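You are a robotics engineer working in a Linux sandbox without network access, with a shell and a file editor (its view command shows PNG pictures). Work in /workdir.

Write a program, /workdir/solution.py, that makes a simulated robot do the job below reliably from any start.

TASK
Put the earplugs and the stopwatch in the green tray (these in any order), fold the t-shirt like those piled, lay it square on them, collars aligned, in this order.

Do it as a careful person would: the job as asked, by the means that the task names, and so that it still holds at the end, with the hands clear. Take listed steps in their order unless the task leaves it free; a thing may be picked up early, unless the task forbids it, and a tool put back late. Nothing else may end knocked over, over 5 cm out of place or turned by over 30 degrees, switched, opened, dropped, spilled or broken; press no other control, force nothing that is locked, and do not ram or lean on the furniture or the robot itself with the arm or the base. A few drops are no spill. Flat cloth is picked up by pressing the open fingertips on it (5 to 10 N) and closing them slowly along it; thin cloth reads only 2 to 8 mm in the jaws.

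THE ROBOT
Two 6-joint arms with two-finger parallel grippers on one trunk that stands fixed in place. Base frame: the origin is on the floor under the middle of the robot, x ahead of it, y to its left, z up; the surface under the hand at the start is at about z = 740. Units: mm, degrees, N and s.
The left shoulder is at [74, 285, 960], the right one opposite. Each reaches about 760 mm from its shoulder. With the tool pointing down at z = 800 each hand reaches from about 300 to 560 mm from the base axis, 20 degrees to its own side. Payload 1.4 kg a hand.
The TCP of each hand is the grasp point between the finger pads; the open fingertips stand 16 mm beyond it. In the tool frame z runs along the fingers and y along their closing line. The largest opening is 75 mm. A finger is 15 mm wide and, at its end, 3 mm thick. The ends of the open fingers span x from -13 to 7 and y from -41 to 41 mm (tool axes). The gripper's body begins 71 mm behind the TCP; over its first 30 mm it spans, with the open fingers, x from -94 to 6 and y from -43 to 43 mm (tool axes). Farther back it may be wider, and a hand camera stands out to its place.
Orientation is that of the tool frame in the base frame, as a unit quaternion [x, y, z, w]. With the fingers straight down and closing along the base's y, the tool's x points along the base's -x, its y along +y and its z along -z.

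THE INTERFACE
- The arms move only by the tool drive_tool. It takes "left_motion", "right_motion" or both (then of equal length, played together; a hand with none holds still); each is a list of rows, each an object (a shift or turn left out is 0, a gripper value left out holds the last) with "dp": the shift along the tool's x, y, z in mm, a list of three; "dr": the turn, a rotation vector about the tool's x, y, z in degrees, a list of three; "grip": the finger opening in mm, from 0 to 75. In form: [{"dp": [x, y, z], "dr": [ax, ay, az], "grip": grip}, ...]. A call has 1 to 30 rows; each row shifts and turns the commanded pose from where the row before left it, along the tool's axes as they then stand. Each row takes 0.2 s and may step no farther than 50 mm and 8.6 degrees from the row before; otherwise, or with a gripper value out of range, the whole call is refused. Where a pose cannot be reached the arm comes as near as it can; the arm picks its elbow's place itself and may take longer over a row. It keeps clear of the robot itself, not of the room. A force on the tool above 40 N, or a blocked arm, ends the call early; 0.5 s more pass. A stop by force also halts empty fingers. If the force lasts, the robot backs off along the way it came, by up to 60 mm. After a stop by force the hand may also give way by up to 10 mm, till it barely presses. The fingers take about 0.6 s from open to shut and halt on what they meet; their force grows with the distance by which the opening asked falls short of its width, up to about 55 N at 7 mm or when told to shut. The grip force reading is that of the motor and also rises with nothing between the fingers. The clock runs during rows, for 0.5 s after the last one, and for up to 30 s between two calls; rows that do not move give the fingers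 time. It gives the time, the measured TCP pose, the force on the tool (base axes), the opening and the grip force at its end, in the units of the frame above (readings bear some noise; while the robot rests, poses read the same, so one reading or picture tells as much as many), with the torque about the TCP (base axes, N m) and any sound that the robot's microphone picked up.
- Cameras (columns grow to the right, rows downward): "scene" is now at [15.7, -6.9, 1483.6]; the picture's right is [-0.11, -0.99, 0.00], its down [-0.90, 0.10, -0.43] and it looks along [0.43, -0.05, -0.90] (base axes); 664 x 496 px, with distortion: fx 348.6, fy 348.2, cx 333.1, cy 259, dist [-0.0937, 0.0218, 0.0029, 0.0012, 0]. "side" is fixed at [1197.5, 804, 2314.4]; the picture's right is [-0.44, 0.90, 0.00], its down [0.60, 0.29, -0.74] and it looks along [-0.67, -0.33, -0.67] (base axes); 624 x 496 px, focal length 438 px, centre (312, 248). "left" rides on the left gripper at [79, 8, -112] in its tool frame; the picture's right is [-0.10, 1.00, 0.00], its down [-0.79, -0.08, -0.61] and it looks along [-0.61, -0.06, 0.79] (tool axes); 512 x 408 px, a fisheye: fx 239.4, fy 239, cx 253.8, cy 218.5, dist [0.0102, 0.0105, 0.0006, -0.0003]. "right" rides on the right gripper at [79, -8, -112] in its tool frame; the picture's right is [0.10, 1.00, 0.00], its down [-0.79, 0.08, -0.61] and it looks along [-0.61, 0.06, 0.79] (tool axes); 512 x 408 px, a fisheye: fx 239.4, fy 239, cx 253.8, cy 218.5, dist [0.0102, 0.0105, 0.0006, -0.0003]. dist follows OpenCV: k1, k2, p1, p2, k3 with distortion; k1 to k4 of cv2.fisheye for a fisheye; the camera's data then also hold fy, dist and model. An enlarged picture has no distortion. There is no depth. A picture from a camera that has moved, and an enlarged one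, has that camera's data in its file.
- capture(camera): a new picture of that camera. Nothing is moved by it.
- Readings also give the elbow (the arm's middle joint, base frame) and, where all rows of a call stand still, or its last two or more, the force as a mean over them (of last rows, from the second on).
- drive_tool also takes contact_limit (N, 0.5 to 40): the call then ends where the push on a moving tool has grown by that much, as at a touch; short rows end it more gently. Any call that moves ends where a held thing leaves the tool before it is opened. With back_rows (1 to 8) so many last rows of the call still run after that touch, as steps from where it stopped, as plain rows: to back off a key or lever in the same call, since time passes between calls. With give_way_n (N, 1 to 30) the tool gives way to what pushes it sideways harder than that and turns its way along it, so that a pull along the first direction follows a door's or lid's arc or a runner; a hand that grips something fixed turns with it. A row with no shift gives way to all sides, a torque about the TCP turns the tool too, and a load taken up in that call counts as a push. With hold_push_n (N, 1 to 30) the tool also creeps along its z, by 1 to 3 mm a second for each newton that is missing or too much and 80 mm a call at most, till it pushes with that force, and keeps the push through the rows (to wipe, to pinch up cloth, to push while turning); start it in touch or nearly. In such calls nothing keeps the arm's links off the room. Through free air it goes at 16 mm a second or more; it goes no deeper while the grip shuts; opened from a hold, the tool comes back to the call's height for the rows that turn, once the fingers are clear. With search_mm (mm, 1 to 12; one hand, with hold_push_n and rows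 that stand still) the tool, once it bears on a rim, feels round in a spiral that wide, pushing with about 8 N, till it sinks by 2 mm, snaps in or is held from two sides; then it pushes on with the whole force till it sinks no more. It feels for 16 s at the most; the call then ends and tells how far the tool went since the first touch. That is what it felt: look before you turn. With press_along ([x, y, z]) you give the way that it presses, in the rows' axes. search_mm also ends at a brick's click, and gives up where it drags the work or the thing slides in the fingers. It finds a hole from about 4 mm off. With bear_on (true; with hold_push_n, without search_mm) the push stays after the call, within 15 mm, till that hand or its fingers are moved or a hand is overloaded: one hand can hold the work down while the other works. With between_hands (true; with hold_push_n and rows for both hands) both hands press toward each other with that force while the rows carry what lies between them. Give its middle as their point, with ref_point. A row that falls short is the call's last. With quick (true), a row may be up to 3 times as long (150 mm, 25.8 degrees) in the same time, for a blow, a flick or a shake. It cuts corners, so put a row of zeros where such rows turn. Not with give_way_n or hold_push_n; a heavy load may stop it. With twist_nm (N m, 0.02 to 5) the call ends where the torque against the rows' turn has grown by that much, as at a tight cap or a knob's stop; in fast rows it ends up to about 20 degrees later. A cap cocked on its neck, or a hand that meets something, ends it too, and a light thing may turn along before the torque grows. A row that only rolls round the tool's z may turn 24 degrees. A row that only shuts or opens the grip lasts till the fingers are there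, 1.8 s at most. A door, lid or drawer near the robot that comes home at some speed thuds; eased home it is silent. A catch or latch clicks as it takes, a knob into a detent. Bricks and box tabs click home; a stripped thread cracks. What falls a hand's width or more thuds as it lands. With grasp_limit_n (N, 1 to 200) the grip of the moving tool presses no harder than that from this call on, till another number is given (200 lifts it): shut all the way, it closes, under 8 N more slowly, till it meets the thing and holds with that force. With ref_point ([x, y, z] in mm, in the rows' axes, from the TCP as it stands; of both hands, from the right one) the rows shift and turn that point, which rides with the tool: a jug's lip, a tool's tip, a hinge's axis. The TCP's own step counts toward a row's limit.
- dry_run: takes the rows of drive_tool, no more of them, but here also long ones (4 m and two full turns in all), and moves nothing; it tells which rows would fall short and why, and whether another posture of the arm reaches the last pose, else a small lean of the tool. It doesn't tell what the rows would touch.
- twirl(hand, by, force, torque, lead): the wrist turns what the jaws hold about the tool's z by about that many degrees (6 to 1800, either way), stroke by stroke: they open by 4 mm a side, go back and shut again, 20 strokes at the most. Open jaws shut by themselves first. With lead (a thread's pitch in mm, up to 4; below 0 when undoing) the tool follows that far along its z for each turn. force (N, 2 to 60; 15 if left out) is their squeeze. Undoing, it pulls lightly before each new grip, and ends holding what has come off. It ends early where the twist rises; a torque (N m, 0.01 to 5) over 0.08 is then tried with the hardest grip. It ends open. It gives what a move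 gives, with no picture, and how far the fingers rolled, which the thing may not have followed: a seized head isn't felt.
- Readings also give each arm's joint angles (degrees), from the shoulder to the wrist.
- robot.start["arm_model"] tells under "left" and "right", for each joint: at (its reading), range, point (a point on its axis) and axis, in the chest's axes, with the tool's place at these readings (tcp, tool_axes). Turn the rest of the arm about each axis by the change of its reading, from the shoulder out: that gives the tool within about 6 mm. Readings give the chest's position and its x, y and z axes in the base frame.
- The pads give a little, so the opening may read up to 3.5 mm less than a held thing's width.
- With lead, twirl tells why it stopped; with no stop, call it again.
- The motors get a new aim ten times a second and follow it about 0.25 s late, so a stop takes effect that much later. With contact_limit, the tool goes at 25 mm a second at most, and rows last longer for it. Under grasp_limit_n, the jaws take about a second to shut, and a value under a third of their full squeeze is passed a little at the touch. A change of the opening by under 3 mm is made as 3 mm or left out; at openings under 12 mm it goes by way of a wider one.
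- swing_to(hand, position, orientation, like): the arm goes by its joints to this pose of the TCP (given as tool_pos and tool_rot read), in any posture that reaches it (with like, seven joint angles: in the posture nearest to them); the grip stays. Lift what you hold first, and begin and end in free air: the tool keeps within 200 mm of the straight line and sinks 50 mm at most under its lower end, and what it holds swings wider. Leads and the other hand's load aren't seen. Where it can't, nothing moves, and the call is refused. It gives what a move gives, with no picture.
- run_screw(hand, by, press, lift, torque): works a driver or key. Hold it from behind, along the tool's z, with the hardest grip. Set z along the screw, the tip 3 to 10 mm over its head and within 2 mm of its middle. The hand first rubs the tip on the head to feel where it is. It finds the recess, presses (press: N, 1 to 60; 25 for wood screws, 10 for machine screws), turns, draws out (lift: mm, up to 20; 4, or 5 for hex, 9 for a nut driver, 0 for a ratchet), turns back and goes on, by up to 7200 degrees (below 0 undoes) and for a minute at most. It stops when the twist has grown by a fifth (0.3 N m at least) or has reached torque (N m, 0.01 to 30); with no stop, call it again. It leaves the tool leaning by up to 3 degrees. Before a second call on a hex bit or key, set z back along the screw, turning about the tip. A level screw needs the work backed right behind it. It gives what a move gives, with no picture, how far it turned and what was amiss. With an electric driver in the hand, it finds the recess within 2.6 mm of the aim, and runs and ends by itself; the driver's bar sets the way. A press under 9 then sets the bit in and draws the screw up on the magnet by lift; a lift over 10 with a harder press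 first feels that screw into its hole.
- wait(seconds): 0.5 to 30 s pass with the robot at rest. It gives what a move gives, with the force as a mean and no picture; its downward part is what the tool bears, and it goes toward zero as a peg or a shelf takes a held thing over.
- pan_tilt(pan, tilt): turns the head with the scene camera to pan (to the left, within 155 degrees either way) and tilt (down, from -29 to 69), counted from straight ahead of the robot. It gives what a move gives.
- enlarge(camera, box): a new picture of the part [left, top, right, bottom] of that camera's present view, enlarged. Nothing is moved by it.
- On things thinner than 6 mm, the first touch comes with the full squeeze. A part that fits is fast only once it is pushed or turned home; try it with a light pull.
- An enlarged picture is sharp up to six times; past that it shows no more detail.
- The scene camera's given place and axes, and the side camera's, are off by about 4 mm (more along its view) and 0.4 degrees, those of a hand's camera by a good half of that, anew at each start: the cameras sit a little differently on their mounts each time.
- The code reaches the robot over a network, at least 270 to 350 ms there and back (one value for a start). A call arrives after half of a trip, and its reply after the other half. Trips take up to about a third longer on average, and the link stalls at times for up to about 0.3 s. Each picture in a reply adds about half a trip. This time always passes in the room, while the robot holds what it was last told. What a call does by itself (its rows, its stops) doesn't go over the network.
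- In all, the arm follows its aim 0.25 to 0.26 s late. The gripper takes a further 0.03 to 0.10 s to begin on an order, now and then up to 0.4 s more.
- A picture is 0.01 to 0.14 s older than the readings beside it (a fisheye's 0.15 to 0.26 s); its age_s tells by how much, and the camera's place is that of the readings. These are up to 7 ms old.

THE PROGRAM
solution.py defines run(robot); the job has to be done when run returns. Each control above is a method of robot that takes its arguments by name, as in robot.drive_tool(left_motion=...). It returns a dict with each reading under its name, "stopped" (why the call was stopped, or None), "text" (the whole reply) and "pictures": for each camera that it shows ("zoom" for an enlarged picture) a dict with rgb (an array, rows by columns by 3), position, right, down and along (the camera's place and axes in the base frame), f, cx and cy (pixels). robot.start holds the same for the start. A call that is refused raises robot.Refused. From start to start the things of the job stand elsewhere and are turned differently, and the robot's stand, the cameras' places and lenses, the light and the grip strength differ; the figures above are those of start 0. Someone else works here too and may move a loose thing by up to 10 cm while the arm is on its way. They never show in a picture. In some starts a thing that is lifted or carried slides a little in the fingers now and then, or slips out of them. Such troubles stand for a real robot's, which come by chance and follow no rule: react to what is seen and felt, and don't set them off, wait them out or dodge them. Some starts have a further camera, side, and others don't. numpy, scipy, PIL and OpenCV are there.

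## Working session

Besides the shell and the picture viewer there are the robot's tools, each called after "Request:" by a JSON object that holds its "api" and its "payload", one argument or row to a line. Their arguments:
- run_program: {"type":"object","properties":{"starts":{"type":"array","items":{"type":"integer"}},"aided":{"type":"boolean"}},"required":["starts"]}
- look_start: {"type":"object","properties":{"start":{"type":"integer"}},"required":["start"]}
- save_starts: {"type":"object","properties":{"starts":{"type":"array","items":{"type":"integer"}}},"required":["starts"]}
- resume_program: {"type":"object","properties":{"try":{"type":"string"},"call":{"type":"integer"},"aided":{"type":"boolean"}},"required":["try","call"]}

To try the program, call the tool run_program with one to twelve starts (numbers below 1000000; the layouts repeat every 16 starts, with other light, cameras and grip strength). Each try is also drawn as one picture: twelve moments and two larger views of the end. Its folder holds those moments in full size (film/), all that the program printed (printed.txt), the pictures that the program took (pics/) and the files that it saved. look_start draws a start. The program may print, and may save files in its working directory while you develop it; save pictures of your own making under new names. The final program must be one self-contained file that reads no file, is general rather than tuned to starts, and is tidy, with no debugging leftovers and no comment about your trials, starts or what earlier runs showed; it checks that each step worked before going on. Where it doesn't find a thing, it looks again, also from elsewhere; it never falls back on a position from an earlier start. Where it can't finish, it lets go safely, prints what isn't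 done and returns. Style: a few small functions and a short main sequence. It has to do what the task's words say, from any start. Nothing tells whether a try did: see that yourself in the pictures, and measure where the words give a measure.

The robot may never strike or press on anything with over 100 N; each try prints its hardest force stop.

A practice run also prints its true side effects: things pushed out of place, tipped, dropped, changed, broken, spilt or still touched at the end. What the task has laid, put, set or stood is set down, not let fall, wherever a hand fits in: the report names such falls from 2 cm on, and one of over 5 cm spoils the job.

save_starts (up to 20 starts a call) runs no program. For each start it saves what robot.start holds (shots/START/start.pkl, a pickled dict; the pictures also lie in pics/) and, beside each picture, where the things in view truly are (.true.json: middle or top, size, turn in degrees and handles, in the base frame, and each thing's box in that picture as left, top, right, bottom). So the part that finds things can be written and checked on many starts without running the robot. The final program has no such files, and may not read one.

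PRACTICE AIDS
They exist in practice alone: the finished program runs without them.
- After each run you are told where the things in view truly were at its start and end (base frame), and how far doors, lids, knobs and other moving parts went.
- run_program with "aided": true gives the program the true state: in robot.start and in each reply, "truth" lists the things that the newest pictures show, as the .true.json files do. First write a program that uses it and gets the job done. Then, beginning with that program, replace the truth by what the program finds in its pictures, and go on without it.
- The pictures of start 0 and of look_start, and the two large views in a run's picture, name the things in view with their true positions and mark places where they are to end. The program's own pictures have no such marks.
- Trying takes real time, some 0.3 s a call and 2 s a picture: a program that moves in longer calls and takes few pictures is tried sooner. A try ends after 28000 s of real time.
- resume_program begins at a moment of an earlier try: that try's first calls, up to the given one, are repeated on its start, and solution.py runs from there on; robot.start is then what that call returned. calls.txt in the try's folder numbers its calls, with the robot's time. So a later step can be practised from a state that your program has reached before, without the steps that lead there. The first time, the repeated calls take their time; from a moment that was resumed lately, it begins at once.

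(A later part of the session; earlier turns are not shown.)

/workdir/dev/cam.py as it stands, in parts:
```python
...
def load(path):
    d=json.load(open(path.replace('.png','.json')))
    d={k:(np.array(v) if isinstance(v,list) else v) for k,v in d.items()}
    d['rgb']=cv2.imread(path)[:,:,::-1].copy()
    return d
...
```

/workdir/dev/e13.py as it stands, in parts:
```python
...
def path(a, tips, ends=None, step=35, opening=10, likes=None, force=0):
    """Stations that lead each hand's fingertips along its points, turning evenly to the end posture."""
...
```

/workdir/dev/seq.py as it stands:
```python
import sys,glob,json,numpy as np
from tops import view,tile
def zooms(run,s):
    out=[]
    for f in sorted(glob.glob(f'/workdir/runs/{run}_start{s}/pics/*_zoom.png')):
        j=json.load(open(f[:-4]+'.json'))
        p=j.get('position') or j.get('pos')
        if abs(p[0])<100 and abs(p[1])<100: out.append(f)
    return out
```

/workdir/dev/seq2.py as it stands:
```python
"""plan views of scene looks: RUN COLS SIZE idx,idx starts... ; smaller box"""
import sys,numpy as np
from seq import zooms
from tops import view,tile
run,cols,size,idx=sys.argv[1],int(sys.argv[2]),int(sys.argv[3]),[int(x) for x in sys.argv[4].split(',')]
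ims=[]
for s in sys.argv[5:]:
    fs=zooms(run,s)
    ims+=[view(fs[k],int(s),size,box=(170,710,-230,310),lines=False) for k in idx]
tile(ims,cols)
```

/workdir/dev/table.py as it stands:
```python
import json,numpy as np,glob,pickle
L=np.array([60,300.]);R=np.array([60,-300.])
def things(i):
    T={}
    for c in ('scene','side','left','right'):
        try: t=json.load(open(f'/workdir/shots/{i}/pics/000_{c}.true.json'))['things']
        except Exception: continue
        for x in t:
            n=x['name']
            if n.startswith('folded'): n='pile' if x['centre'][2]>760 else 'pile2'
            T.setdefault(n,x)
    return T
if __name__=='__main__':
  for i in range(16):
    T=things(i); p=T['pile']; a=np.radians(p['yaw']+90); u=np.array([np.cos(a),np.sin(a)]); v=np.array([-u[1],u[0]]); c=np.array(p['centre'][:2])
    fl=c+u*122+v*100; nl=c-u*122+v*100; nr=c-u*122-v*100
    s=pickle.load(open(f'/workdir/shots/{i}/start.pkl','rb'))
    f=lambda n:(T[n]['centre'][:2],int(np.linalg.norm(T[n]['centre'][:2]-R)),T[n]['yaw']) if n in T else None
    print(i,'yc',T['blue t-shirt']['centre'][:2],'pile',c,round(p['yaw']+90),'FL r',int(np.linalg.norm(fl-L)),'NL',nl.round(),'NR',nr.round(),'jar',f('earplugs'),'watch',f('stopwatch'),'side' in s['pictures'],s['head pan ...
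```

```bash
cd /workdir; for r in 009 010 011 012 013; do for s in $(ls -d runs/${r}_* | head -5); do echo == $s; cut -c1-230 $s/printed.txt | tail -4; done; done | head -130
```

```text
== runs/009_start0
                                                        ~~~~~~~~~~~^^
    return umr_minimum(a, axis, None, out, keepdims, initial, where)
ValueError: zero-size array to reduction operation minimum which has no identity
== runs/009_start11
over y-42 l59 t-45 1 2 3 2.0 | y97 l56 t67 -9 2 -12 3.4 | end y-47 l53 t-36 -1 0 1 2.0 | y102 l42 t72 -7 0 -2 3.4 |
box -48 w 167 l 312 taper 12.3 stray 65 56
REG 0.19 l y-49 l39 t-51 e 11 -1 10 at 3 -4 4 F 10 | r y-8 l40 t-8 e 0 0 0 at -4 -3 -10 F 8 | gap 5.3 3.9
over y-25 l49 t-87 0 -2 -4 5.0 | y2 l34 t-16 -6 1 0 3.9 | end y-26 l47 t-69 -4 1 3 5.0 | y26 l25 t72 -8 -1 -4 3.9 |
== runs/009_start12
over y-36 l59 t-47 0 0 -5 1.5 | y95 l56 t65 -5 0 -1 1.1 | end y-39 l58 t-34 4 -7 7 1.1 | y102 l41 t70 4 -3 -1 1.1 |
box -96 w 131 l 256 taper -3.8 stray 7 51
stance apart 51 REG None l y-96 l46 t-96 e 0 0 0 at 2 -4 6 F 12 | r y-73 l38 t104 e 12 1 -13 at -3 -6 -10 F 5 | gap 4.4 2.6
over y-161 l114 t-114 -5 -4 -4 3.7 | y6 l23 t-21 1 1 -5 2.2 | end y-49 l79 t-71 -2 -6 12 3.7 | y43 l25 t72 -2 4 -4 2.2 |
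== runs/009_start13
                                                        ~~~~~~~~~~~^^
    return umr_minimum(a, axis, None, out, keepdims, initial, where)
ValueError: zero-size array to reduction operation minimum which has no identity
== runs/009_start15
                                                        ~~~~~~~~~~~^^
    return umr_minimum(a, axis, None, out, keepdims, initial, where)
ValueError: zero-size array to reduction operation minimum which has no identity
== runs/010_start0
== runs/010_start1
== runs/010_start2
== runs/010_start3
== runs/010_start4
== runs/011_start0
box 3 w 200 l 205 taper -0.4 stray 4 2
stance apart 19 l y20 l21 t21 e 1 5 -5 at 2 -1 2 F 10 | r y166 l37 t-15 e 9 -16 -7 at -3 -2 -5 F 7 | gap 2.1 4.8 end y-23 l29 t-65 -6 -2 5 1.8 | y155 l34 t46 -3 -3 -1 2.8 |
box -16 w 202 l 342 taper 24.4 stray 32 37
l y-17 l26 t-18 e -3 -1 -3 at 0 -4 -3 F 10 | r y-15 l23 t-12 e -1 -6 -4 at 2 1 2 F 10 | gap 0.0 3.2 over y-37 l69 t-102 -5 -1 -8 0.0 | y-6 l28 t-33 -2 7 -9 3.2 | end y-26 l62 t-63 0 -2 2 0.0 | y2 l24 t71 -4 0 -3 3.2 |
== runs/011_start11
REG 0.44 REG 0.46 l y-36 l34 t-42 e 5 4 2 at 1 -2 2 F 11 | r y11 l46 t9 e 8 0 3 at 3 1 -2 F 10 | gap 1.4 3.6 STOP rise stopped in row 8 (left hand): the held thing left the tool; the commanded pose is now the measured one []
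end y-26 l35 t-46 0 1 1 0.6 | y146 l35 t44 -7 -1 -6 3.4 |
box 9 w 204 l 244 taper -1.2 stray 13 30
REG 0.59 l y7 l23 t4 e 12 -2 -1 at 5 -4 0 F 10 | r y10 l23 t15 e 14 -2 4 at 5 3 -3 F 10 | gap 7.6 3.6 over y-29 l45 t-84 1 0 -3 7.0 | y-6 l16 t15 -5 7 -3 3.4 | end y-26 l45 t-70 -2 2 -1 7.0 | y-6 l26 t73 -11 5 -9 3.4 |
== runs/011_start12
Refused: the controller broke the call off; the robot may have moved

== runs/011_start13
box -11 w 201 l 202 taper 3.8 stray 8 7
stance apart 18 REG 0.37 REG 0.56 l y-41 l31 t-72 e 0 0 0 at 2 2 5 F 13 | r y165 l38 t-18 e 3 -12 -6 at -1 -1 -4 F 8 | gap 0.0 4.0 end y-42 l37 t-68 0 0 3 0.0 | y154 l36 t45 0 0 2 3.2 |
box 15 w 188 l 210 taper -8.1 stray 43 20
REG 0.56 l y13 l8 t0 e 2 -2 -9 at 2 -1 -6 F 7 | r y15 l15 t15 e 0 -3 -3 at 5 3 3 F 12 | gap 6.8 3.6 over y-61 l75 t-102 -1 1 -6 6.0 | y-1 l15 t26 -5 4 -3 3.6 | end y-36 l68 t-67 -1 1 3 6.0 | y0 l24 t70 -5 -2 -1 3.6 |
== runs/011_start15
stance apart 36 REG 0.46 REG 0.31 l y-20 l18 t-56 e 1 -4 2 at 0 1 0 F 13 | r y11 l46 t11 e 0 0 0 at 2 4 9 F 9 | gap 1.2 3.9 end y-13 l22 t-31 -9 -2 2 0.9 | y158 l34 t47 0 -5 -5 3.5 |
box 41 w 80 l 258 taper 4.6 stray 16 48
stance apart -8 REG 0.21 REG 0.18 l y82 l35 t-86 e 0 0 0 at -1 3 -7 F 10 | r y90 l49 t90 e 0 0 0 at 1 2 3 F 10 | gap 2.3 3.7 apart 0 4 apart 1 4 apart 2 2 apart 3 0 apart 4 -1 apart 0 6 apart 1 1 apart 2 2 apart 3 0 apart 4 -3 JUM
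JUMP left 0 49 
== runs/012_start0
fold=102 du=10 high=0.55 second=100 more=12 height=0.8 sweep=0 bite=24 down=42 taut=6 turn=25
len 503 span 276 l y29 l13 t27 e -3 3 1 at 0 0 -1 F 13 | gap 4.4 end y-17 l38 t-30 0 -1 7 3.9 |
edge 94 1.0 9 l y-1 l38 t-3 e -3 4 0 at 3 -5 6 F 12 | r y175 l8 t153 e 9 -13 2 at 1 5 8 F 16 | gap 3.0 3.5 pull -13.0 259.0 moved 272 end y-7 l51 t-16 -2 -7 9 3.0 | y140 l40 t123 2 2 0 3.2 |
strip 176 1.9 -2.6 5 25 top 667 off 29 REG 0.55 REG 0.29 l y-0 l42 t-2 e 0 7 -2 at 4 -2 4 F 10 | r y4 l42 t4 e 0 0 0 at 6 3 5 F 9 | gap 3.5 3.5 over y-78 l107 t-41 1 -2 -6 3.0 | y1 l65 t1 -1 2 -2 3.5 | end y-11 l74 t-53 -9 -9 18 3
== runs/012_start11
fold=106 du=14 high=0.55 second=108 more=12 height=1 sweep=0 bite=34 down=42 taut=6 turn=25
len 506 span 279 l y31 l25 t32 e 10 0 5 at 1 2 0 F 10 | gap 3.6 end y-13 l30 t-14 -5 3 -2 3.4 |
edge 95 2.7 4 l y0 l35 t-1 e 4 0 8 at 3 0 3 F 11 | r y17 l31 t18 e -5 7 12 at 2 5 7 F 11 | gap 3.1 2.5 pull -85.0 114.0 moved 110 end y-4 l43 t-10 -2 -2 2 3.1 | y54 l33 t78 -2 2 1 2.2 |
strip 199 8.0 7.4 1 5 top 661 off 8 REG 0.57 l y3 l39 t-2 e 16 -5 11 at 1 -3 4 F 12 | r y8 l35 t8 e 11 -6 3 at -1 -1 -8 F 10 | gap 3.9 3.4 over y-35 l92 t-30 0 -3 -11 3.9 | y-5 l64 t-5 2 0 -9 3.4 | end y-7 l55 t-53 -4 -4 5 3.9 | y
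== runs/012_start12
pull -9.0 196.0 moved 186 end y-10 l49 t-24 -16 -1 14 5.2 | y135 l30 t104 -6 -3 -2 4.1 |
strip 189 8.3 5.9 2 2 top 676 off 12 REG 0.33 REG 0.45 l y7 l42 t7 e 0 0 0 at 4 -2 3 F 8 | r y8 l40 t9 e 3 7 -9 at -1 -1 -7 F 10 | gap 4.1 3.7 over y-80 l109 t-45 -37 3 -2 3.7 | y-4 l62 t-4 7 7 -5 3.7 | STOP ahead None ["left ed a
STOP ahead None ["left ed as far as the arm can: row 1 (row 1: the arm would meet the robot's body; short by 24.0 mm and 4.0 degrees)"]
end y-29 l63 t-62 -90 11 73 3.7 | y-5 l36 t16 -55 4 46 3.7 |
== runs/012_start13
fold=106 du=10 high=0.55 second=108 more=12 height=0.8 sweep=0.7 bite=34 down=54 taut=6 turn=25
len 502 span 274 l y29 l13 t31 e -5 -3 3 at 2 1 0 F 12 | gap 3.6 end y-17 l34 t-28 -5 3 -2 3.6 |
edge 93 1.3 6 l y-8 l32 t-8 e -7 0 1 at 4 -1 1 F 11 | r y170 l10 t169 e 3 -6 4 at 1 4 6 F 14 | gap 4.0 2.8 pull -7.0 257.0 moved 281 end y-12 l50 t-21 -2 -3 3 4.0 | y142 l36 t119 2 1 -3 2.4 |
strip 190 -0.2 2.3 1 5 top 675 off 17 REG 0.29 l y-4 l38 t-7 e 5 -8 -8 at -5 1 -10 F 8 | r y1 l40 t1 e 0 0 0 at -2 0 -4 F 10 | gap 4.0 3.6 over y-74 l108 t-40 -2 -1 0 3.6 | y-1 l65 t-1 -1 2 0 3.6 | end y-18 l70 t-53 -8 -5 7 3.6 | 
== runs/012_start15
STOP ahead None ["righted as far as the arm can: row 1 (row 1: the arm would meet the robot's body; short by 26.0 mm and 2.0 degrees)"]
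STOP ahead None ["righted as far as the arm can: row 1 (row 1: the arm would meet the robot's body; short by 29.0 mm and 2.0 degrees)"]
STOP ahead None ["righted as far as the arm can: row 1 (row 1: the arm would meet the robot's body; short by 26.0 mm and 2.0 degrees)"]
end y-17 l53 t-63 1 -4 -4 3.9 | y-19 l39 t8 10 -6 1 4.1 |
== runs/013_start0
line 112 hem 7 40 gap 4.1 
line 106 hem 0 60 strip 213 0.1 1.9 2 3 top 680 off -8 gap 3.9 4.6 hem 291 
packet 366.0 -80.0 -3 206.0 231.0 0.99 REG 0.35 gap 4.4 
packet 336.0 -47.0 -16 205.0 231.0 0.95 gap 3.7 9.0 over y-32 l64 t-102 3.5 | y1 l11 t31 8.3 | end l y-5 l58 t-59 -8 -7 18 3.5 | 
== runs/013_start11
line 97 hem 11 41 strip 204 2.2 3.2 2 7 top 692 off -5 l e 10 -4 4 at 0 0 -2 | r e 13 7 7 at -1 -2 -4 | gap 4.2 3.1 hem 290 end r y1 l32 t176 1 3 10 3.1 | 
packet 313.0 74.0 -7 217.0 240.0 0.93 gap 1.1 end l y65 l1 t-134 -2 -2 -3 0.6 | 
packet 311.0 66.0 -1 217.0 241.0 0.93 l e 13 -2 5 at 1 0 3 | r e 11 -1 1 at 2 0 0 | STOP close stopped in row 6 (right hand): the force on the tool passed its limit at 40 N (the readings are from after the stop); the commanded pos
gap 5.3 5.9 over y-6 l34 t-78 2.0 | y-6 l11 t19 5.9 | end l y-8 l50 t-65 -11 -1 -3 2.0 | 
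== runs/013_start12
strip 226 0.2 9.7 2 31 top 677 off -17 gap 3.3 4.1 hem 283 
packet 348.0 -33.0 0 212.0 281.0 0.88 l e 6 12 -4 at 1 -2 0 | gap 4.4 
packet 332.0 3.0 -17 200.0 282.0 0.86 r e -1 9 -9 at -7 -7 -10 | STOP close stopped in row 4 (right hand): the force on the tool passed its limit at 40 N (the readings are from after the stop); the commanded pose is now the measur
gap 21.5 22.2 over y-9 l39 t-84 21.5 | y-4 l11 t24 22.2 | end l y-3 l48 t-61 -3 6 -11 21.5 | 
== runs/013_start13
line 120 hem 3 47 gap 3.6 
line 101 hem -1 57 strip 212 0.3 1.1 2 4 top 673 off -3 REG None gap 3.2 4.0 hem 285 
packet 329.0 -72.0 -7 212.0 234.0 1.0 gap 4.0 
packet 310.0 1.0 -14 207.0 235.0 0.92 r e 6 0 -6 at -5 -2 -10 | gap 8.4 6.0 over y3 l57 t-97 7.6 | y-2 l11 t29 4.4 | 
== runs/013_start15
line 110 hem 12 32 gap 3.2 
line 93 hem -4 104 strip 201 -0.4 0.4 1 4 top 676 off 3 REG None gap 4.4 3.9 hem 283 
packet 333.0 92.0 -4 213.0 224.0 0.97 l e 9 -7 -6 at 1 -1 -2 | gap 4.1 
packet 347.0 256.0 -21 207.0 239.0 0.94 REG 0.49 gap 0.0 7.4 over y-17 l36 t-90 0.0 | y-17 l11 t10 6.4 | end l y-16 l49 t-74 -3 4 -4 0.0 | end r y-18 l30 t23 -13 6 -2 6.2 | 
```

```bash
cd /workdir; grep -n "^def " dev/e9.py dev/e10.py dev/e11.py | cut -c1-140 | awk -F: '{print $1": "$3}' | tr '\n' ';' | cut -c1-3000; echo; sed -n '/^def work/,/^def run/p' dev/e13.py; sed -n '/^def turn_round/,/^def [a-z_]*(robot/p' dev/e13.py; python - <<'E'
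import sys; sys.path.insert(0,'dev')
from table import things
for i in range(16):
    T=things(i); yc=T['blue t-shirt']['centre'][1]; p=T['pile']
    print(i, round(yc), [round(x) for x in p['centre']], round(p['yaw']+90), round(p['centre'][1]-yc), {k[:6]:[round(x) for x in v['centre'][:2]] for k,v in T.items() if k not in('pile','blue t-shirt','folded blue t-shirt')})
E
```

```text
dev/e9.py: def at_z(p, z=CLOTH);dev/e9.py: def look(robot, pic);dev/e9.py: def flat_frame(mask);dev/e9.py: def edge(mask, u, v, lo=.06, hi=.88);dev/e9.py: def rim(mask, u, v, along);dev/e9.py: def with_hem(mask, o, u);dev/e9.py: def box(mask, u);dev/e9.py: def postures(tips, likes, **kw);dev/e9.py: def path(a, tips, ends=None, step=35, opening=10);dev/e9.py: def register(robot, a, h, mask);dev/e9.py: def leaning(yaw, lean, toward);dev/e9.py: def stances(spots, yaws, leans={}, **kw);dev/e9.py: def pinch(robot, a, mask, held, outs, rots, opening, sweep=0, force=7);dev/e9.py: def straddle(held, outs, opening, leans={}, yaws=None);dev/e9.py: def release(robot, a, tips, opening=35, away={}, rise=10);dev/e9.py: def arc(start, end, height, n=8);dev/e9.py: def peek(robot, p);dev/e9.py: def fold_sleeve(robot, a, mask, h, o, u, span, P);dev/e9.py: def pair(way, across, err);dev/e9.py: def fold_hem(robot, a, mask, pic, P);dev/e9.py: def turn_over(robot, a, mask, P);dev/e9.py: def lay_on_pile(robot, a, mask, goal, to, P);dev/e9.py: def work(robot);dev/e9.py: def run(robot);dev/e10.py: def at_z(p, z=CLOTH);dev/e10.py: def look(robot, pic, all=False);dev/e10.py: def flat_frame(mask);dev/e10.py: def edge(mask, u, v, lo=.06, hi=.88);dev/e10.py: def rim(mask, u, v, along);dev/e10.py: def with_hem(mask, o, u);dev/e10.py: def box(mask, u);dev/e10.py: def postures(tips, likes, **kw);dev/e10.py: def path(a, tips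, ends=None, step=35, opening=10);dev/e10.py: def register(robot, a, h, mask);dev/e10.py: def leaning(yaw, lean, toward);dev/e10.py: def stances(spots, yaws, leans={}, **kw);dev/e10.py: def pinch(robot, a, mask, held, outs, rots, opening, sweep=0, force=7);dev/e10.py: def straddle(held, outs, opening, leans={}, yaws=None);dev/e10.py: def release(robot, a, tips, opening=35, away={}, rise=10);dev/e10.py: def arc(start, end, height, n=8);dev/e10.py: def peek(robot, p, r=170);dev/e10.py: def fold_sleeve(robot, a, mask, h, o, u, span, P);dev/e10.py: def pair(way, across, err);dev/e10.py: def turn_over(robot, a, mask, pic, o, span, tray_edge, P);dev/e10.py: def lay_on_pile(robot, a, mask, goal, to, P);dev/e10.py: def work(robot);dev/e10.py: def run(robot);dev/e11.py: def at_z(p, z=CLOTH);dev/e11.py: def look(robot, pic, all=False);dev/e11.py: def flat_frame(mask);dev/e11.py: def edge(mask, u, v, lo=.06, hi=.88);dev/e11.py: def rim(mask, u, v, along);dev/e11.py: def with_hem(mask, o, u);dev/e11.py: def box(mask, u);dev/e11.py: def postures(tips, likes, **kw);dev/e11.py: def path(a, tips, ends=None, step=35, opening=10, likes=None);dev/e11.py: def register(robot, a, h, mask);dev/e11.py: def leaning(yaw, lean, toward);dev/e11.py: def stances(spots, yaws, leans={}, **kw);dev/e11.py: def pinch(robot, a, mask, held, outs, rots, opening, sweep=0, force=7);dev/e11.py: def straddle(held, outs, opening, leans={}, yaws=None);dev/e11.py: def release(robot, a, tips, opening=35, away={}, rise=10);dev/e11.py: def arc(start, end, height, n=8);dev/e11.py: def peek(robot, p, r=170);d

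def work(robot):
    a = Arms(robot)
    k = PANS.index(robot.start['head pan, tilt'][0])
    pile = truth_of(robot.start, 'folded blue t-shirt')
    pu = unit(pile['yaw'] + 90)
    d = GRID - pile['centre'][:2]
    PILE[0] = (np.abs(d @ pu[:2]) < 150) & (d @ np.cross(UP, pu)[:2] < 112)
    OBSTACLES.append((np.array(pile['centre'][:2]), np.array([130, 120]), 785))
    i = [0, 4, 9, 2, 7, 3, 13, 12, 6, 5, 15, 11].index(k)
    hem = i >= 6
    P = {'fold': 105, 'du': 12, 'high': .52, 'flap': 80, 'down': 36, 'ang': 55, 'yaw': .7, 'taut': 4, 'lap': 4, 'arch': (.35, .5, .65)[i % 3],
         'hang': (0, 35)[i % 2], 'tang': (0, 30)[i // 2 % 2], 'inset': (40, 55)[i // 3 % 2], 'press': (4, 7)[i % 2], 'bite': 46}
    print(*[f'{k}={P[k]}' for k in (('hang', 'tang') if hem else ('arch',)) + ('inset', 'press')])
    for h in HANDS:
        a.swing(h, *PARK[h])
    robot.pan_tilt(pan=0, tilt=62)
    pic = robot.capture(camera='scene')['pictures']['scene']
    mask = look(robot, pic)
    o, u, v, span = flat_frame(mask)
    for h in HANDS:
        fold_sleeve(robot, a, mask, h, o, u, span, P)
        mask = look(robot, pic)
    if hem and o[0] < 240:
        top, u, v, width = strip_axis(mask)
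        shift = u * (262 - o[0])
        slide(robot, a, {h: top - u * 130 + s * v * 62 for h, s in SIDES.items()}, shift, 0, P['press'], 0)
        o, mask = o + shift * .8, look(robot, pic)
    for h in HANDS:
        if fold_corner(robot, a, mask, h, o, u, P):
            mask = look(robot, pic)
    (fold_hem if hem else fold_collar)(robot, a, mask, pic, P)
    mask, c, u, length = turn_round(robot, a, pic, 0 if hem else -180, at_z([400 if hem else 360, pile['centre'][1] + 360]), P)
    lay_on_pile(robot, a, mask, c, u, length, at_z(pile['centre'], 783), pu, P)
    c = np.array(pile['centre'])
    zoom(robot, pic, 'scene', c - [170, 170, 30], c + [170, 170, 30])


def run(robot):
def turn_round(robot, a, pic, start, goal, P):
    now = start
    for stroke in range(4):
        mask = look(robot, pic, 753)
        c, u, length, width = packet(mask, unit(now))
        now += (heading(u) - now + 180) % 360 - 180
        left = start + 180 - now
        if abs(left) < 20:
            return mask, c, u, length
        by = left / np.ceil(abs(left) / 110) * 1.08
        line = unit(90 - by / 2)
        r = min((length / 2 - P['inset']) / max(abs(line @ u), .01), (width / 2 - P['inset']) / max(abs(line @ np.cross(UP, u)), .01))
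        slide(robot, a, {h: c + s * r * line for h, s in SIDES.items()}, (goal - c) * min(1, abs(by / left)), by, P['press'])
        now += by / 1.08
        print()
    raise RuntimeError('not turned')


def heights(robot):Traceback (most recent call last):
  File "<stdin>", line 5, in <module>
KeyError: 'centre'
```

```bash
cd /workdir/dev; python - <<'E'
from table import things
for i in range(16):
    T=things(i); yc=T['blue t-shirt']['centre'][1]; p=T['pile']
    print(i, round(yc), [round(x) for x in p['centre']], round(p['yaw']+90), round(p['centre'][1]-yc), {k[:6]:[round(x) for x in (v.get('centre') or v.get('top'))[:2]] for k,v in T.items() if k not in('pile','blue t-shirt','folded blue t-shirt') and (v.get('centre') or v.get('top'))})
E
for s in 13 12 6 15; do cut -c1-200 ../runs/015_start$s/printed.txt; done; python seq2.py 015 5 380 -6,-5,-4,-3,-2 13 12 6
```

```text
0 -70 [303, -453, 771] 1 -383 {'earplu': [576, -532], 'odds t': [505, 320], 'stopwa': [500, -392], 'pile2': [312, -460], 'green ': [505, 320]}
1 80 [321, -303, 771] -7 -383 {'earplu': [564, -327], 'odds t': [505, 470], 'stopwa': [549, -232], 'pile2': [329, -318], 'green ': [505, 470], 'plug-o': [162, -860]}
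2 -70 [316, -426, 771] -8 -356 {'earplu': [679, -493], 'odds t': [505, 320], 'stopwa': [545, -482], 'pile2': [325, -442]}
3 80 [308, -247, 771] -2 -327 {'earplu': [624, -451], 'odds t': [505, 470], 'stopwa': [536, -267], 'pile2': [317, -258], 'plug-o': [162, -860]}
4 -20 [306, -377, 771] 5 -357 {'earplu': [573, -492], 'odds t': [505, 370], 'stopwa': [549, -407], 'pile2': [320, -381]}
5 -20 [360, -378, 771] -5 -358 {'earplu': [577, -360], 'odds t': [555, 370], 'stopwa': [571, -466], 'pile2': [369, -391]}
6 80 [312, -266, 771] 2 -346 {'earplu': [702, -249], 'odds t': [505, 470], 'stopwa': [543, -313], 'pile2': [322, -273]}
7 -20 [303, -379, 771] 10 -359 {'earplu': [561, -399], 'odds t': [505, 370], 'stopwa': [697, -322], 'pile2': [316, -377]}
8 80 [291, -253, 771] 5 -333 {'earplu': [699, -217], 'odds t': [505, 470], 'stopwa': [505, -251], 'pile2': [305, -256], 'green ': [505, 470], 'plug-o': [162, -860]}
9 80 [307, -261, 771] 6 -341 {'earplu': [708, -242], 'odds t': [505, 470], 'stopwa': [533, -452], 'pile2': [321, -264], 'plug-o': [162, -860]}
10 80 [302, -283, 771] -1 -363 {'earplu': [759, -222], 'odds t': [505, 470], 'stopwa': [518, -434], 'pile2': [311, -292], 'green ': [505, 470]}
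11 80 [347, -315, 771] -6 -395 {'earplu': [555, -331], 'odds t': [555, 470], 'stopwa': [561, -462], 'pile2': [356, -328], 'plug-o': [212, -860]}
12 -20 [297, -413, 771] -4 -393 {'earplu': [708, -354], 'odds t': [505, 370], 'stopwa': [534, -364], 'pile2': [306, -425], 'green ': [505, 370]}
13 -70 [327, -453, 771] -1 -383 {'earplu': [772, -371], 'odds t': [505, 320], 'stopwa': [550, -468], 'pile2': [336, -462], 'green ': [505, 320]}
14 -70 [300, -392, 771] 0 -322 {'earplu': [535, -560], 'odds t': [505, 320], 'stopwa': [537, -395], 'pile2': [309, -401], 'green ': [505, 320]}
15 80 [335, -284, 771] -17 -364 {'earplu': [689, -348], 'odds t': [505, 470], 'stopwa': [464, -489], 'pile2': [341, -295], 'plug-o': [162, -860]}
hang=0 tang=30 inset=40 press=4
gap 3.6 
gap 4.0 
strip 194 1.0 1.7 top 674 slid 2 -4 10 4 9 4 line 98 13 line 93 -3 strip 195 -1.0 0.8 top 758 REG 0.39 gap 4.4 4.4 neck 689 -69 
packet 559 -74 0 236 196 0.98 slid 93 -4 15 7 11 7 
packet 474 -74 79 233 207 0.94 slid 105 -5 12 6 9 5 
packet 400 -95 165 242 189 0.94 REG 0.28 s-26 s-32 gap 3.6 4.8 z 263 257 0 over y-84 l68 t-82 3.6 | y68 l8 t-72 4.4 | 
SHORT left [ 444. -374.  816.] 3.2
hang=35 tang=30 inset=40 press=7
gap 4.1 
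gap 2.2 end r y18 l29 t26 0 0 1 1.9 | 
strip 202 0.4 -0.3 top 680 slid 2 -3 13 7 12 8 line 114 -2 line 87 3 strip 201 0.7 0.4 top 757 gap 4.4 4.4 neck 682 -75 
packet 561 -14 4 233 212 0.95 slid 90 -13 14 8 7 7 
packet 480 -31 83 228 229 0.89 slid 95 -16 12 7 7 4 
packet 417 -59 162 228 201 0.91 s-26 s-4 gap 7.0 4.4 z 249 244 0 over y-96 l66 t-89 6.7 | y70 l8 t-62 4.4 | end l y-71 l70 t-77 -1 -9 17 6.3 | 
hang=0 tang=0 inset=40 press=4
gap 4.6 
gap 3.0 
strip 189 0.3 2.0 top 681 slid 2 1 6 4 5 3 line 95 -3 line 92 10 strip 189 1.6 3.2 top 762 l e 0 -1 7 at 15 -9 5 | gap 4.6 3.4 neck 689 -73 
packet 581 77 5 247 201 0.9 slid 94 -3 8 7 4 7 
packet 485 79 96 235 201 0.95 slid 88 -4 8 7 8 6 
packet 405 87 169 245 194 0.92 REG 0.51 s-28 s-6 gap 3.4 6.8 z 226 261 0 over y-83 l38 t-72 3.0 | y89 l20 t2 6.5 | 
hang=0 tang=30 inset=55 press=4
gap 3.7 
gap 3.9 
strip 191 0.8 0.9 top 682 slid 2 -2 1 10 1 12 line 104 -10 line 88 19 strip 193 4.0 4.0 top 766 REG 0.24 gap 6.2 4.8 neck 702 -64 
packet 602 88 9 243 197 0.91 slid 93 3 6 15 5 13 
packet 503 80 92 232 207 0.91 slid 99 1 7 11 3 10 
packet 415 78 162 232 185 0.9 REG 0.41 s-20 s-10 gap 7.1 4.6 z 254 248 229 over y-107 l64 t-108 6.9 | y73 l12 t7 4.4 | 
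```

View /workdir/view/a.png

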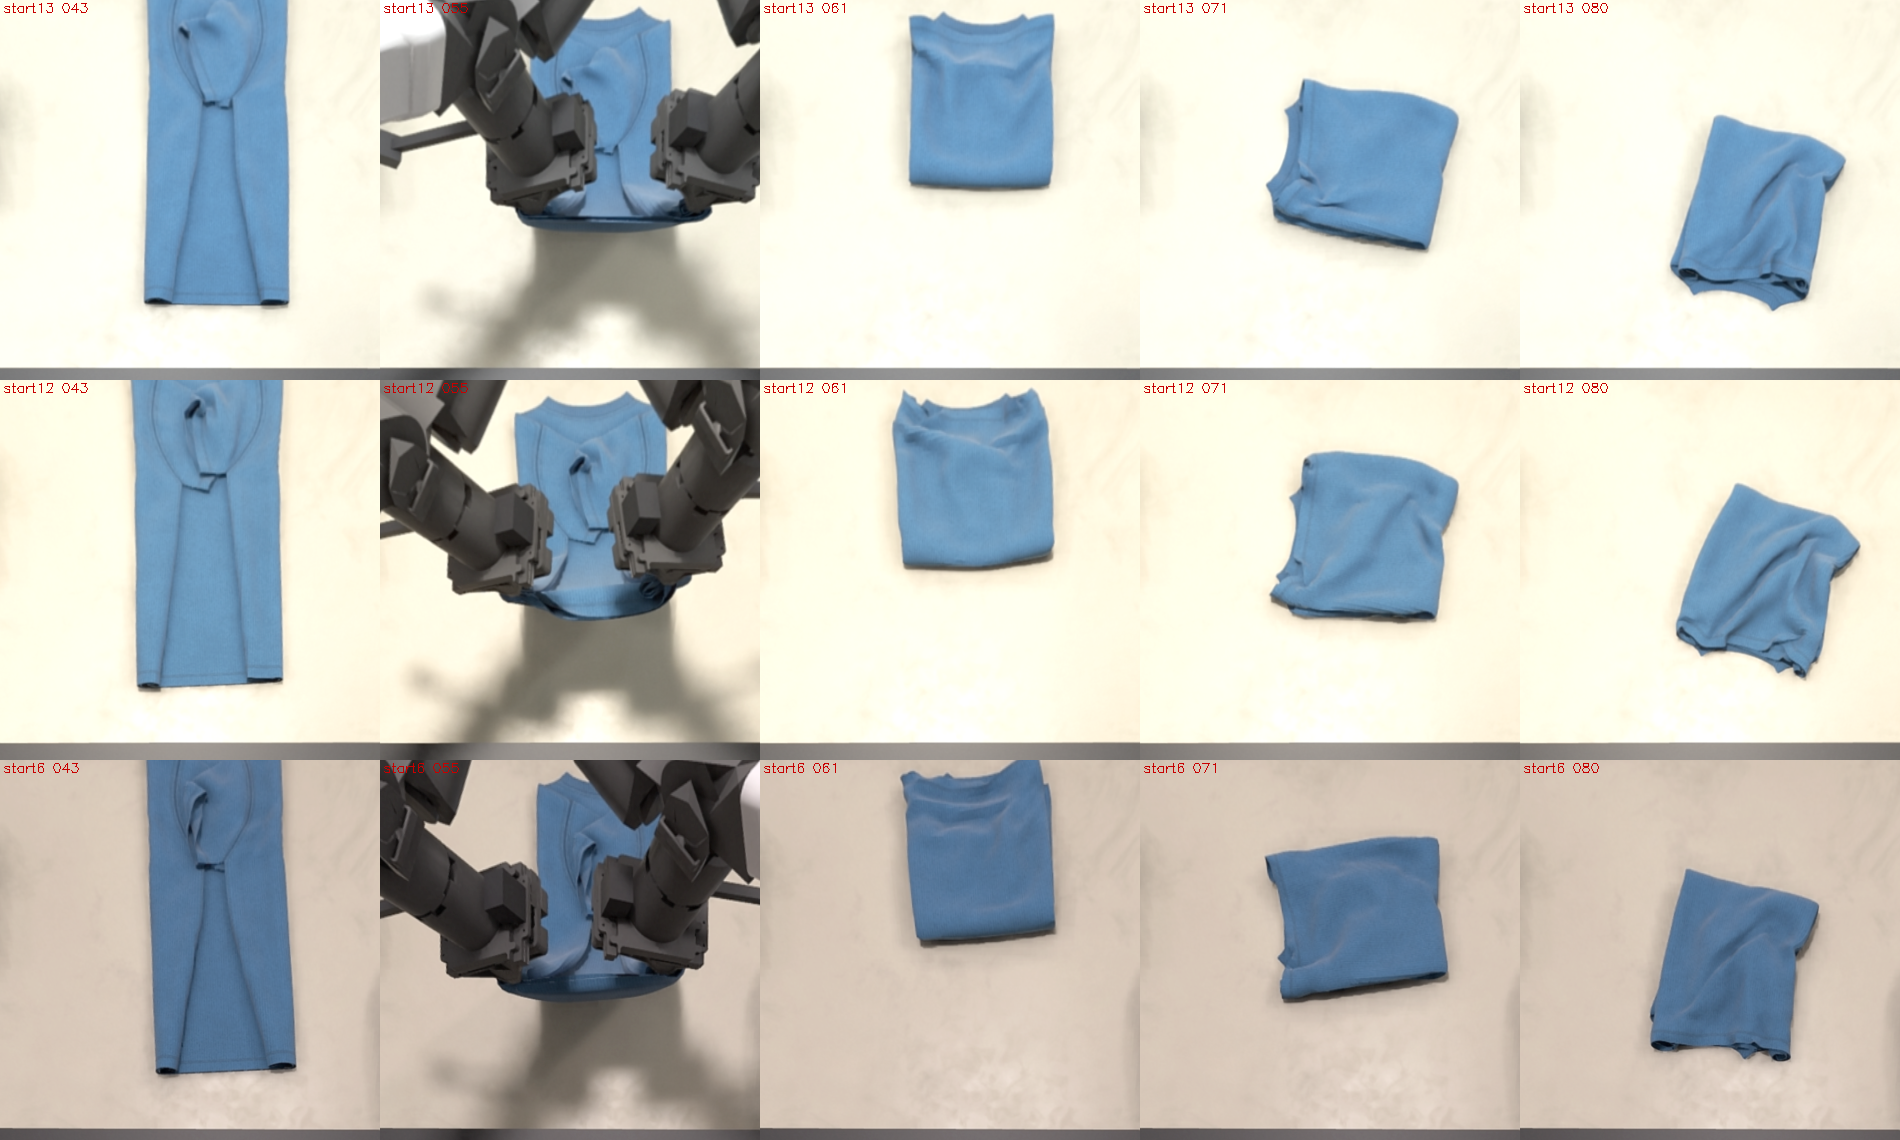

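```bash
cd /workdir; cat dev/cam.py; sed -n 1,40p dev/calib8.py; sed -n 1,40p dev/calib7.py; sed -n 1,32p dev/calib6.py; ls runs/016_start6/pics | head -130 | tr '\n' ' '; cat runs/016_start6/pics/007*.json 2>/dev/null | head -c 900; python - <<'E'
import pickle
s=pickle.load(open('/workdir/shots/0/start.pkl','rb'))
print(s.keys()); print(s['arm_model']['left'])
E
```

```text
import numpy as np, cv2, json, pickle
def load(path):
    d=json.load(open(path.replace('.png','.json')))
    d={k:(np.array(v) if isinstance(v,list) else v) for k,v in d.items()}
    d['rgb']=cv2.imread(path)[:,:,::-1].copy()
    return d
def project(pic,P):
    P=np.asarray(P,float); d=P-pic['position']
    x,y,z=d@pic['right'],d@pic['down'],d@pic['along']
    k=pic.get('dist')
    if pic.get('model')=='fisheye':
        r=np.hypot(x,y)+1e-9; t=np.arctan2(r,z)
        s=t*(1+k[0]*t**2+k[1]*t**4+k[2]*t**6+k[3]*t**8)/r
        u,v=x*s,y*s
    else:
        u,v=x/z,y/z
        if k is not None:
            r2=u*u+v*v; s=1+k[0]*r2+k[1]*r2**2+k[4]*r2**3
            u,v=u*s+2*k[2]*u*v+k[3]*(r2+2*u*u), v*s+k[2]*(r2+2*v*v)+2*k[3]*u*v
    return np.stack([pic['f']*u+pic['cx'],pic.get('fy',pic['f'])*v+pic['cy']],-1)
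def top(pic,z,x0=100,x1=900,y0=-700,y1=700,s=1.0):
    xs=np.arange(x1,x0,-s); ys=np.arange(y1,y0,-s)
    X,Y=np.meshgrid(xs,ys,indexing='ij')
    uv=project(pic,np.stack([X,Y,np.full_like(X,z,dtype=float)],-1)).astype(np.float32)
    return cv2.remap(pic['rgb'],uv[...,0],uv[...,1],cv2.INTER_CUBIC)
def grid(im,x0=100,x1=900,y0=-700,y1=700,s=1.0,step=100):
    im=np.ascontiguousarray(im[:,:,::-1])
    for x in range(int(np.floor(x0/step))*step+step,int(x1),step):
        r=int((x1-x)/s); im[r,::4]=(0,0,255); cv2.putText(im,str(x),(2,r-2),0,0.4,(0,0,255))
    for y in range(int(np.floor(y0/step))*step+step,int(y1),step):
        c=int((y1-y)/s); im[::4,c]=(0,0,255); cv2.putText(im,str(y),(c+2,12),0,0.4,(0,0,255))
    return im
import pickle
from core import *
B,F=pickle.load(open('/tmp/bf.pkl','rb'))
def feats(h,Q):
    t,r,p=forward(h,Q); b=t[:,None]+BALLS@r.transpose(0,2,1); R=RADII[14+2:] if 0 else RADII[-12:]
    seg=lambda a,c:np.linalg.norm(b-(a[:,None]+np.clip(((b-a[:,None])*(c-a)[:,None]).sum(-1)/((c-a)**2).sum(-1)[:,None],0,1)[...,None]*(c-a)[:,None]),axis=-1)-R
    one=np.ones((len(Q),1))
    own=seg(one*(BASE[h]-UP*100),one*BASE[h]); arm=seg(p[:,0],p[:,1])
    pole=seg(one*[-30,0,800],one*[-30,0,1500])
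    return clearance(t,r,4),own.min(1),own.argmin(1),arm.min(1),arm.argmin(1),pole.min(1)
for h in ('right',):
    b=np.array(feats(h,np.array([q for g,q in B if g==h]))).T; f=np.array(feats(h,np.array([q for g,q in F if g==h]))).T
    print(b.round().astype(int)[::2].tolist())
    print('free',np.percentile(f,[0,.5,2,5],axis=0).round())
h='left'
b=np.array(feats(h,np.array([q for g,q in B if g==h]))).T; f=np.array(feats(h,np.array([q for g,q in F if g==h]))).T
print(b[:,[0,5]].round().astype(int).tolist()); print('free',np.percentile(f,[0,.5,2,5],axis=0).round())
Q=np.array([q for g,q in B if g==h]); print(sorted(Q[b[:,0]>20,0].round())); Q=np.array([q for g,q in F if g==h]); print(np.percentile(Q[:,0],[0,1,5]))
import json,glob,re
from core import *
L=[]
for f in glob.glob('../runs/013_*/calib.json'): L+=json.load(open(f))
B=[];F=[];why={}
for x in L:
    m=re.search(r'\(row (\d+): ([^;]*);',x['text']); q=np.array(x['q'])
    if not m: F+=[(x['h'],k) for k in q[::2]]+[(x['h'],q[-1])]; continue
    r=int(m[1]); why[m[2],r<10]=why.get((m[2],r<10),0)+1
    if r>=10 and 'body' in m[2]: B.append((x['h'],(q[r-8]+q[r-9])/2)); F+=[(x['h'],k) for k in q[:r-9:2]]
print(len(L),why)
import pickle; pickle.dump((B,F),open('/tmp/bf.pkl','wb'))
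for h in HANDS:
    Q=np.array([q for g,q in B if g==h]); t,r,p=forward(h,Q); cl=clearance(t,r,4)
    print(h,len(Q))
    for i in range(0,len(Q),max(1,len(Q)//22)): print(t[i].round(),tell(r[i]),Q[i].round(),'cl',cl[i].round(),'wr',p[i,3].round())
import json,glob,re
from core0 import *
from scipy.optimize import least_squares
L=[]
for f in glob.glob('../runs/005_*/calib.json'): L+=json.load(open(f))
B=[];F=[]
for x in L:
    if x['kind']!='arms': continue
    m=re.findall(r'\(row (\d+): ([^;]*);',x['text']); r,why=min((int(a),b) for a,b in m) if m else (None,None)
    Q=np.array([x['Q'][h] for h in HANDS])
    if r is None: F+=[Q[:,k] for k in range(0,23,3)]
    elif r>=8 and 'other' in why: B.append((Q[:,r-7]+Q[:,r-8])/2)
B=np.array(B);F=np.array(F)[::3];print(len(B),len(F))
HAND=np.array([(-44,0,-130),(-44,0,-90),(-70,35,-65),(-70,-35,-65),(-15,35,-65),(-15,-35,-65),(-15,32,-25),(-15,-32,-25),(-3,32,5),(-3,-32,5),(82,0,-115),(40,0,-113)])-TIP
G=np.array([0]*5+[1]+[2]*4+[3,4,5,5,6,6,6,6,7,7,8,8,9,10])
def balls(h,q):
    t,r,p=forward(h,q); f=np.linspace(0,1,6)[:-1,None]
    return np.concatenate([p[:,:1]+(p[:,1:2]-p[:,:1])*f,p[:,1:2]+(p[:,2:3]-p[:,1:2])*f,p[:,2:],t[:,None]+np.einsum('nij,kj->nki',r.as_matrix(),HAND)],1)
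def D(Q): return np.linalg.norm(balls('left',Q[:,0])[:,:,None]-balls('right',Q[:,1])[:,None],axis=-1)
DB,DF=D(B),D(F)
d=lambda P,X:(X-P[G][:,None]-P[G]).min((1,2))
P=np.array([40,45,40,40,40,40,30,22,15,25,15.])
r=least_squares(lambda X:np.r_[d(X,DB),np.minimum(d(X,DF),0),(X-P)*.2],P,loss='soft_l1',f_scale=8)
print(r.x.round(),np.percentile(d(r.x,DB),[1,5,25,50,75,95,99]).round(),np.percentile(d(r.x,DF),[0,1,5]).round())
P=np.array([40,45,40,40,40,40,30,24,15,25,10.])
print(np.percentile(d(P,DB),[1,5,25,50,75,95,99]).round(),np.percentile(d(P,DF),[0,1,5,25]).round())
X=DB-P[G][:,None]-P[G]; k=X.reshape(len(X),-1).argmin(1); a,b=G[k//len(G)],G[k%len(G)]
for g in range(11):
    s=(a==g)|(b==g)
    if s.any(): print(g,s.sum(),np.percentile(d(P,DB)[s],[10,50,90]).round())
000_left.json 000_left.png 000_right.json 000_right.png 000_scene.json 000_scene.png 000_side.json 000_side.png 004_scene.json 004_scene.png 005_zoom.json 005_zoom.png 007_left.json 007_left.png 018_zoom.json 018_zoom.png 022_right.json 022_right.png 033_zoom.json 033_zoom.png 036_left.json 036_left.png 037_right.json 037_right.png 045_zoom.json 045_zoom.png 047_zoom.json 047_zoom.png 050_zoom.json 050_zoom.png 056_zoom.json 056_zoom.png 059_left.json 059_left.png 060_right.json 060_right.png 062_left.json 062_left.png 063_right.json 063_right.png 067_left.json 067_left.png 068_right.json 068_right.png 072_scene.json 072_scene.png 074_zoom.json 074_zoom.png 080_zoom.json 080_zoom.png 082_left.json 082_left.png 084_right.json 084_right.png 086_left.json 086_left.png 087_right.json 087_right.png 090_left.json 090_left.png 091_right.json 091_right.png 095_scene.json 095_scene.png 097_zoom.json 097_zoom.png 102_zoom.json 102_zoom.png {"position": [435.1, 302.4, 949.3], "right": [-0.3915, 0.92, 0.0134], "down":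 [0.6351, 0.2596, 0.7276], "along": [0.6659, 0.2934, -0.6859], "f": 239.4, "cx": 253.8, "cy": 218.5, "fy": 239.0, "dist": [0.0102, 0.0105, 0.0006, -0.0003], "model": "fisheye", "age_s": 0.238}dict_keys(['stopped', 'text', 'time_s', 'left_tool_pos', 'left_tool_rot', 'left_force', 'left_torque', 'left_finger_gap', 'left_grasp_force', 'left_joint angles', 'left_elbow', 'right_tool_pos', 'right_tool_rot', 'right_force', 'right_torque', 'right_finger_gap', 'right_grasp_force', 'right_joint angles', 'right_elbow', 'chest position', 'chest axes', 'head pan, tilt', 'pictures', 'arm_model'])
{'at': [46.68, 21.65, 0.0, 84.93, 72.77, 90.31, 45.88], 'range': [[-148.0, 173.0], [-88.0, 118.0], [0.0, 0.0], [2.0, 175.0], [-88.0, 88.0], [2.0, 178.0], [-118.0, 118.0]], 'point': [[60.0, 300.0, -40.9], [73.7, 285.4, 0.0], [73.7, 285.4, 0.0], [140.5, 214.6, 245.4], [313.4, 31.3, 233.0], [341.0, 1.9, 159.4], [314.4, 30.5, 123.7]], 'axis': [[0.0, 0.0, -1.0], [0.7276, 0.6861, 0.0], [0.0, 0.0, 0.0], [0.7276, 0.6861, 0.0], [0.7276, 0.6861, 0.0], [0.686, -0.7275, 0.0113], [-0.0118, 0.0045, 0.9999]], 'slides': [False, False, False, False, False, False, False], 'tcp': [271.9, 30.6, -7.8], 'tool_axes': [[-0.9998, 0.014, -0.0118], [0.014, 0.9999, -0.0043], [0.0118, -0.0045, -0.9999]]}
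```

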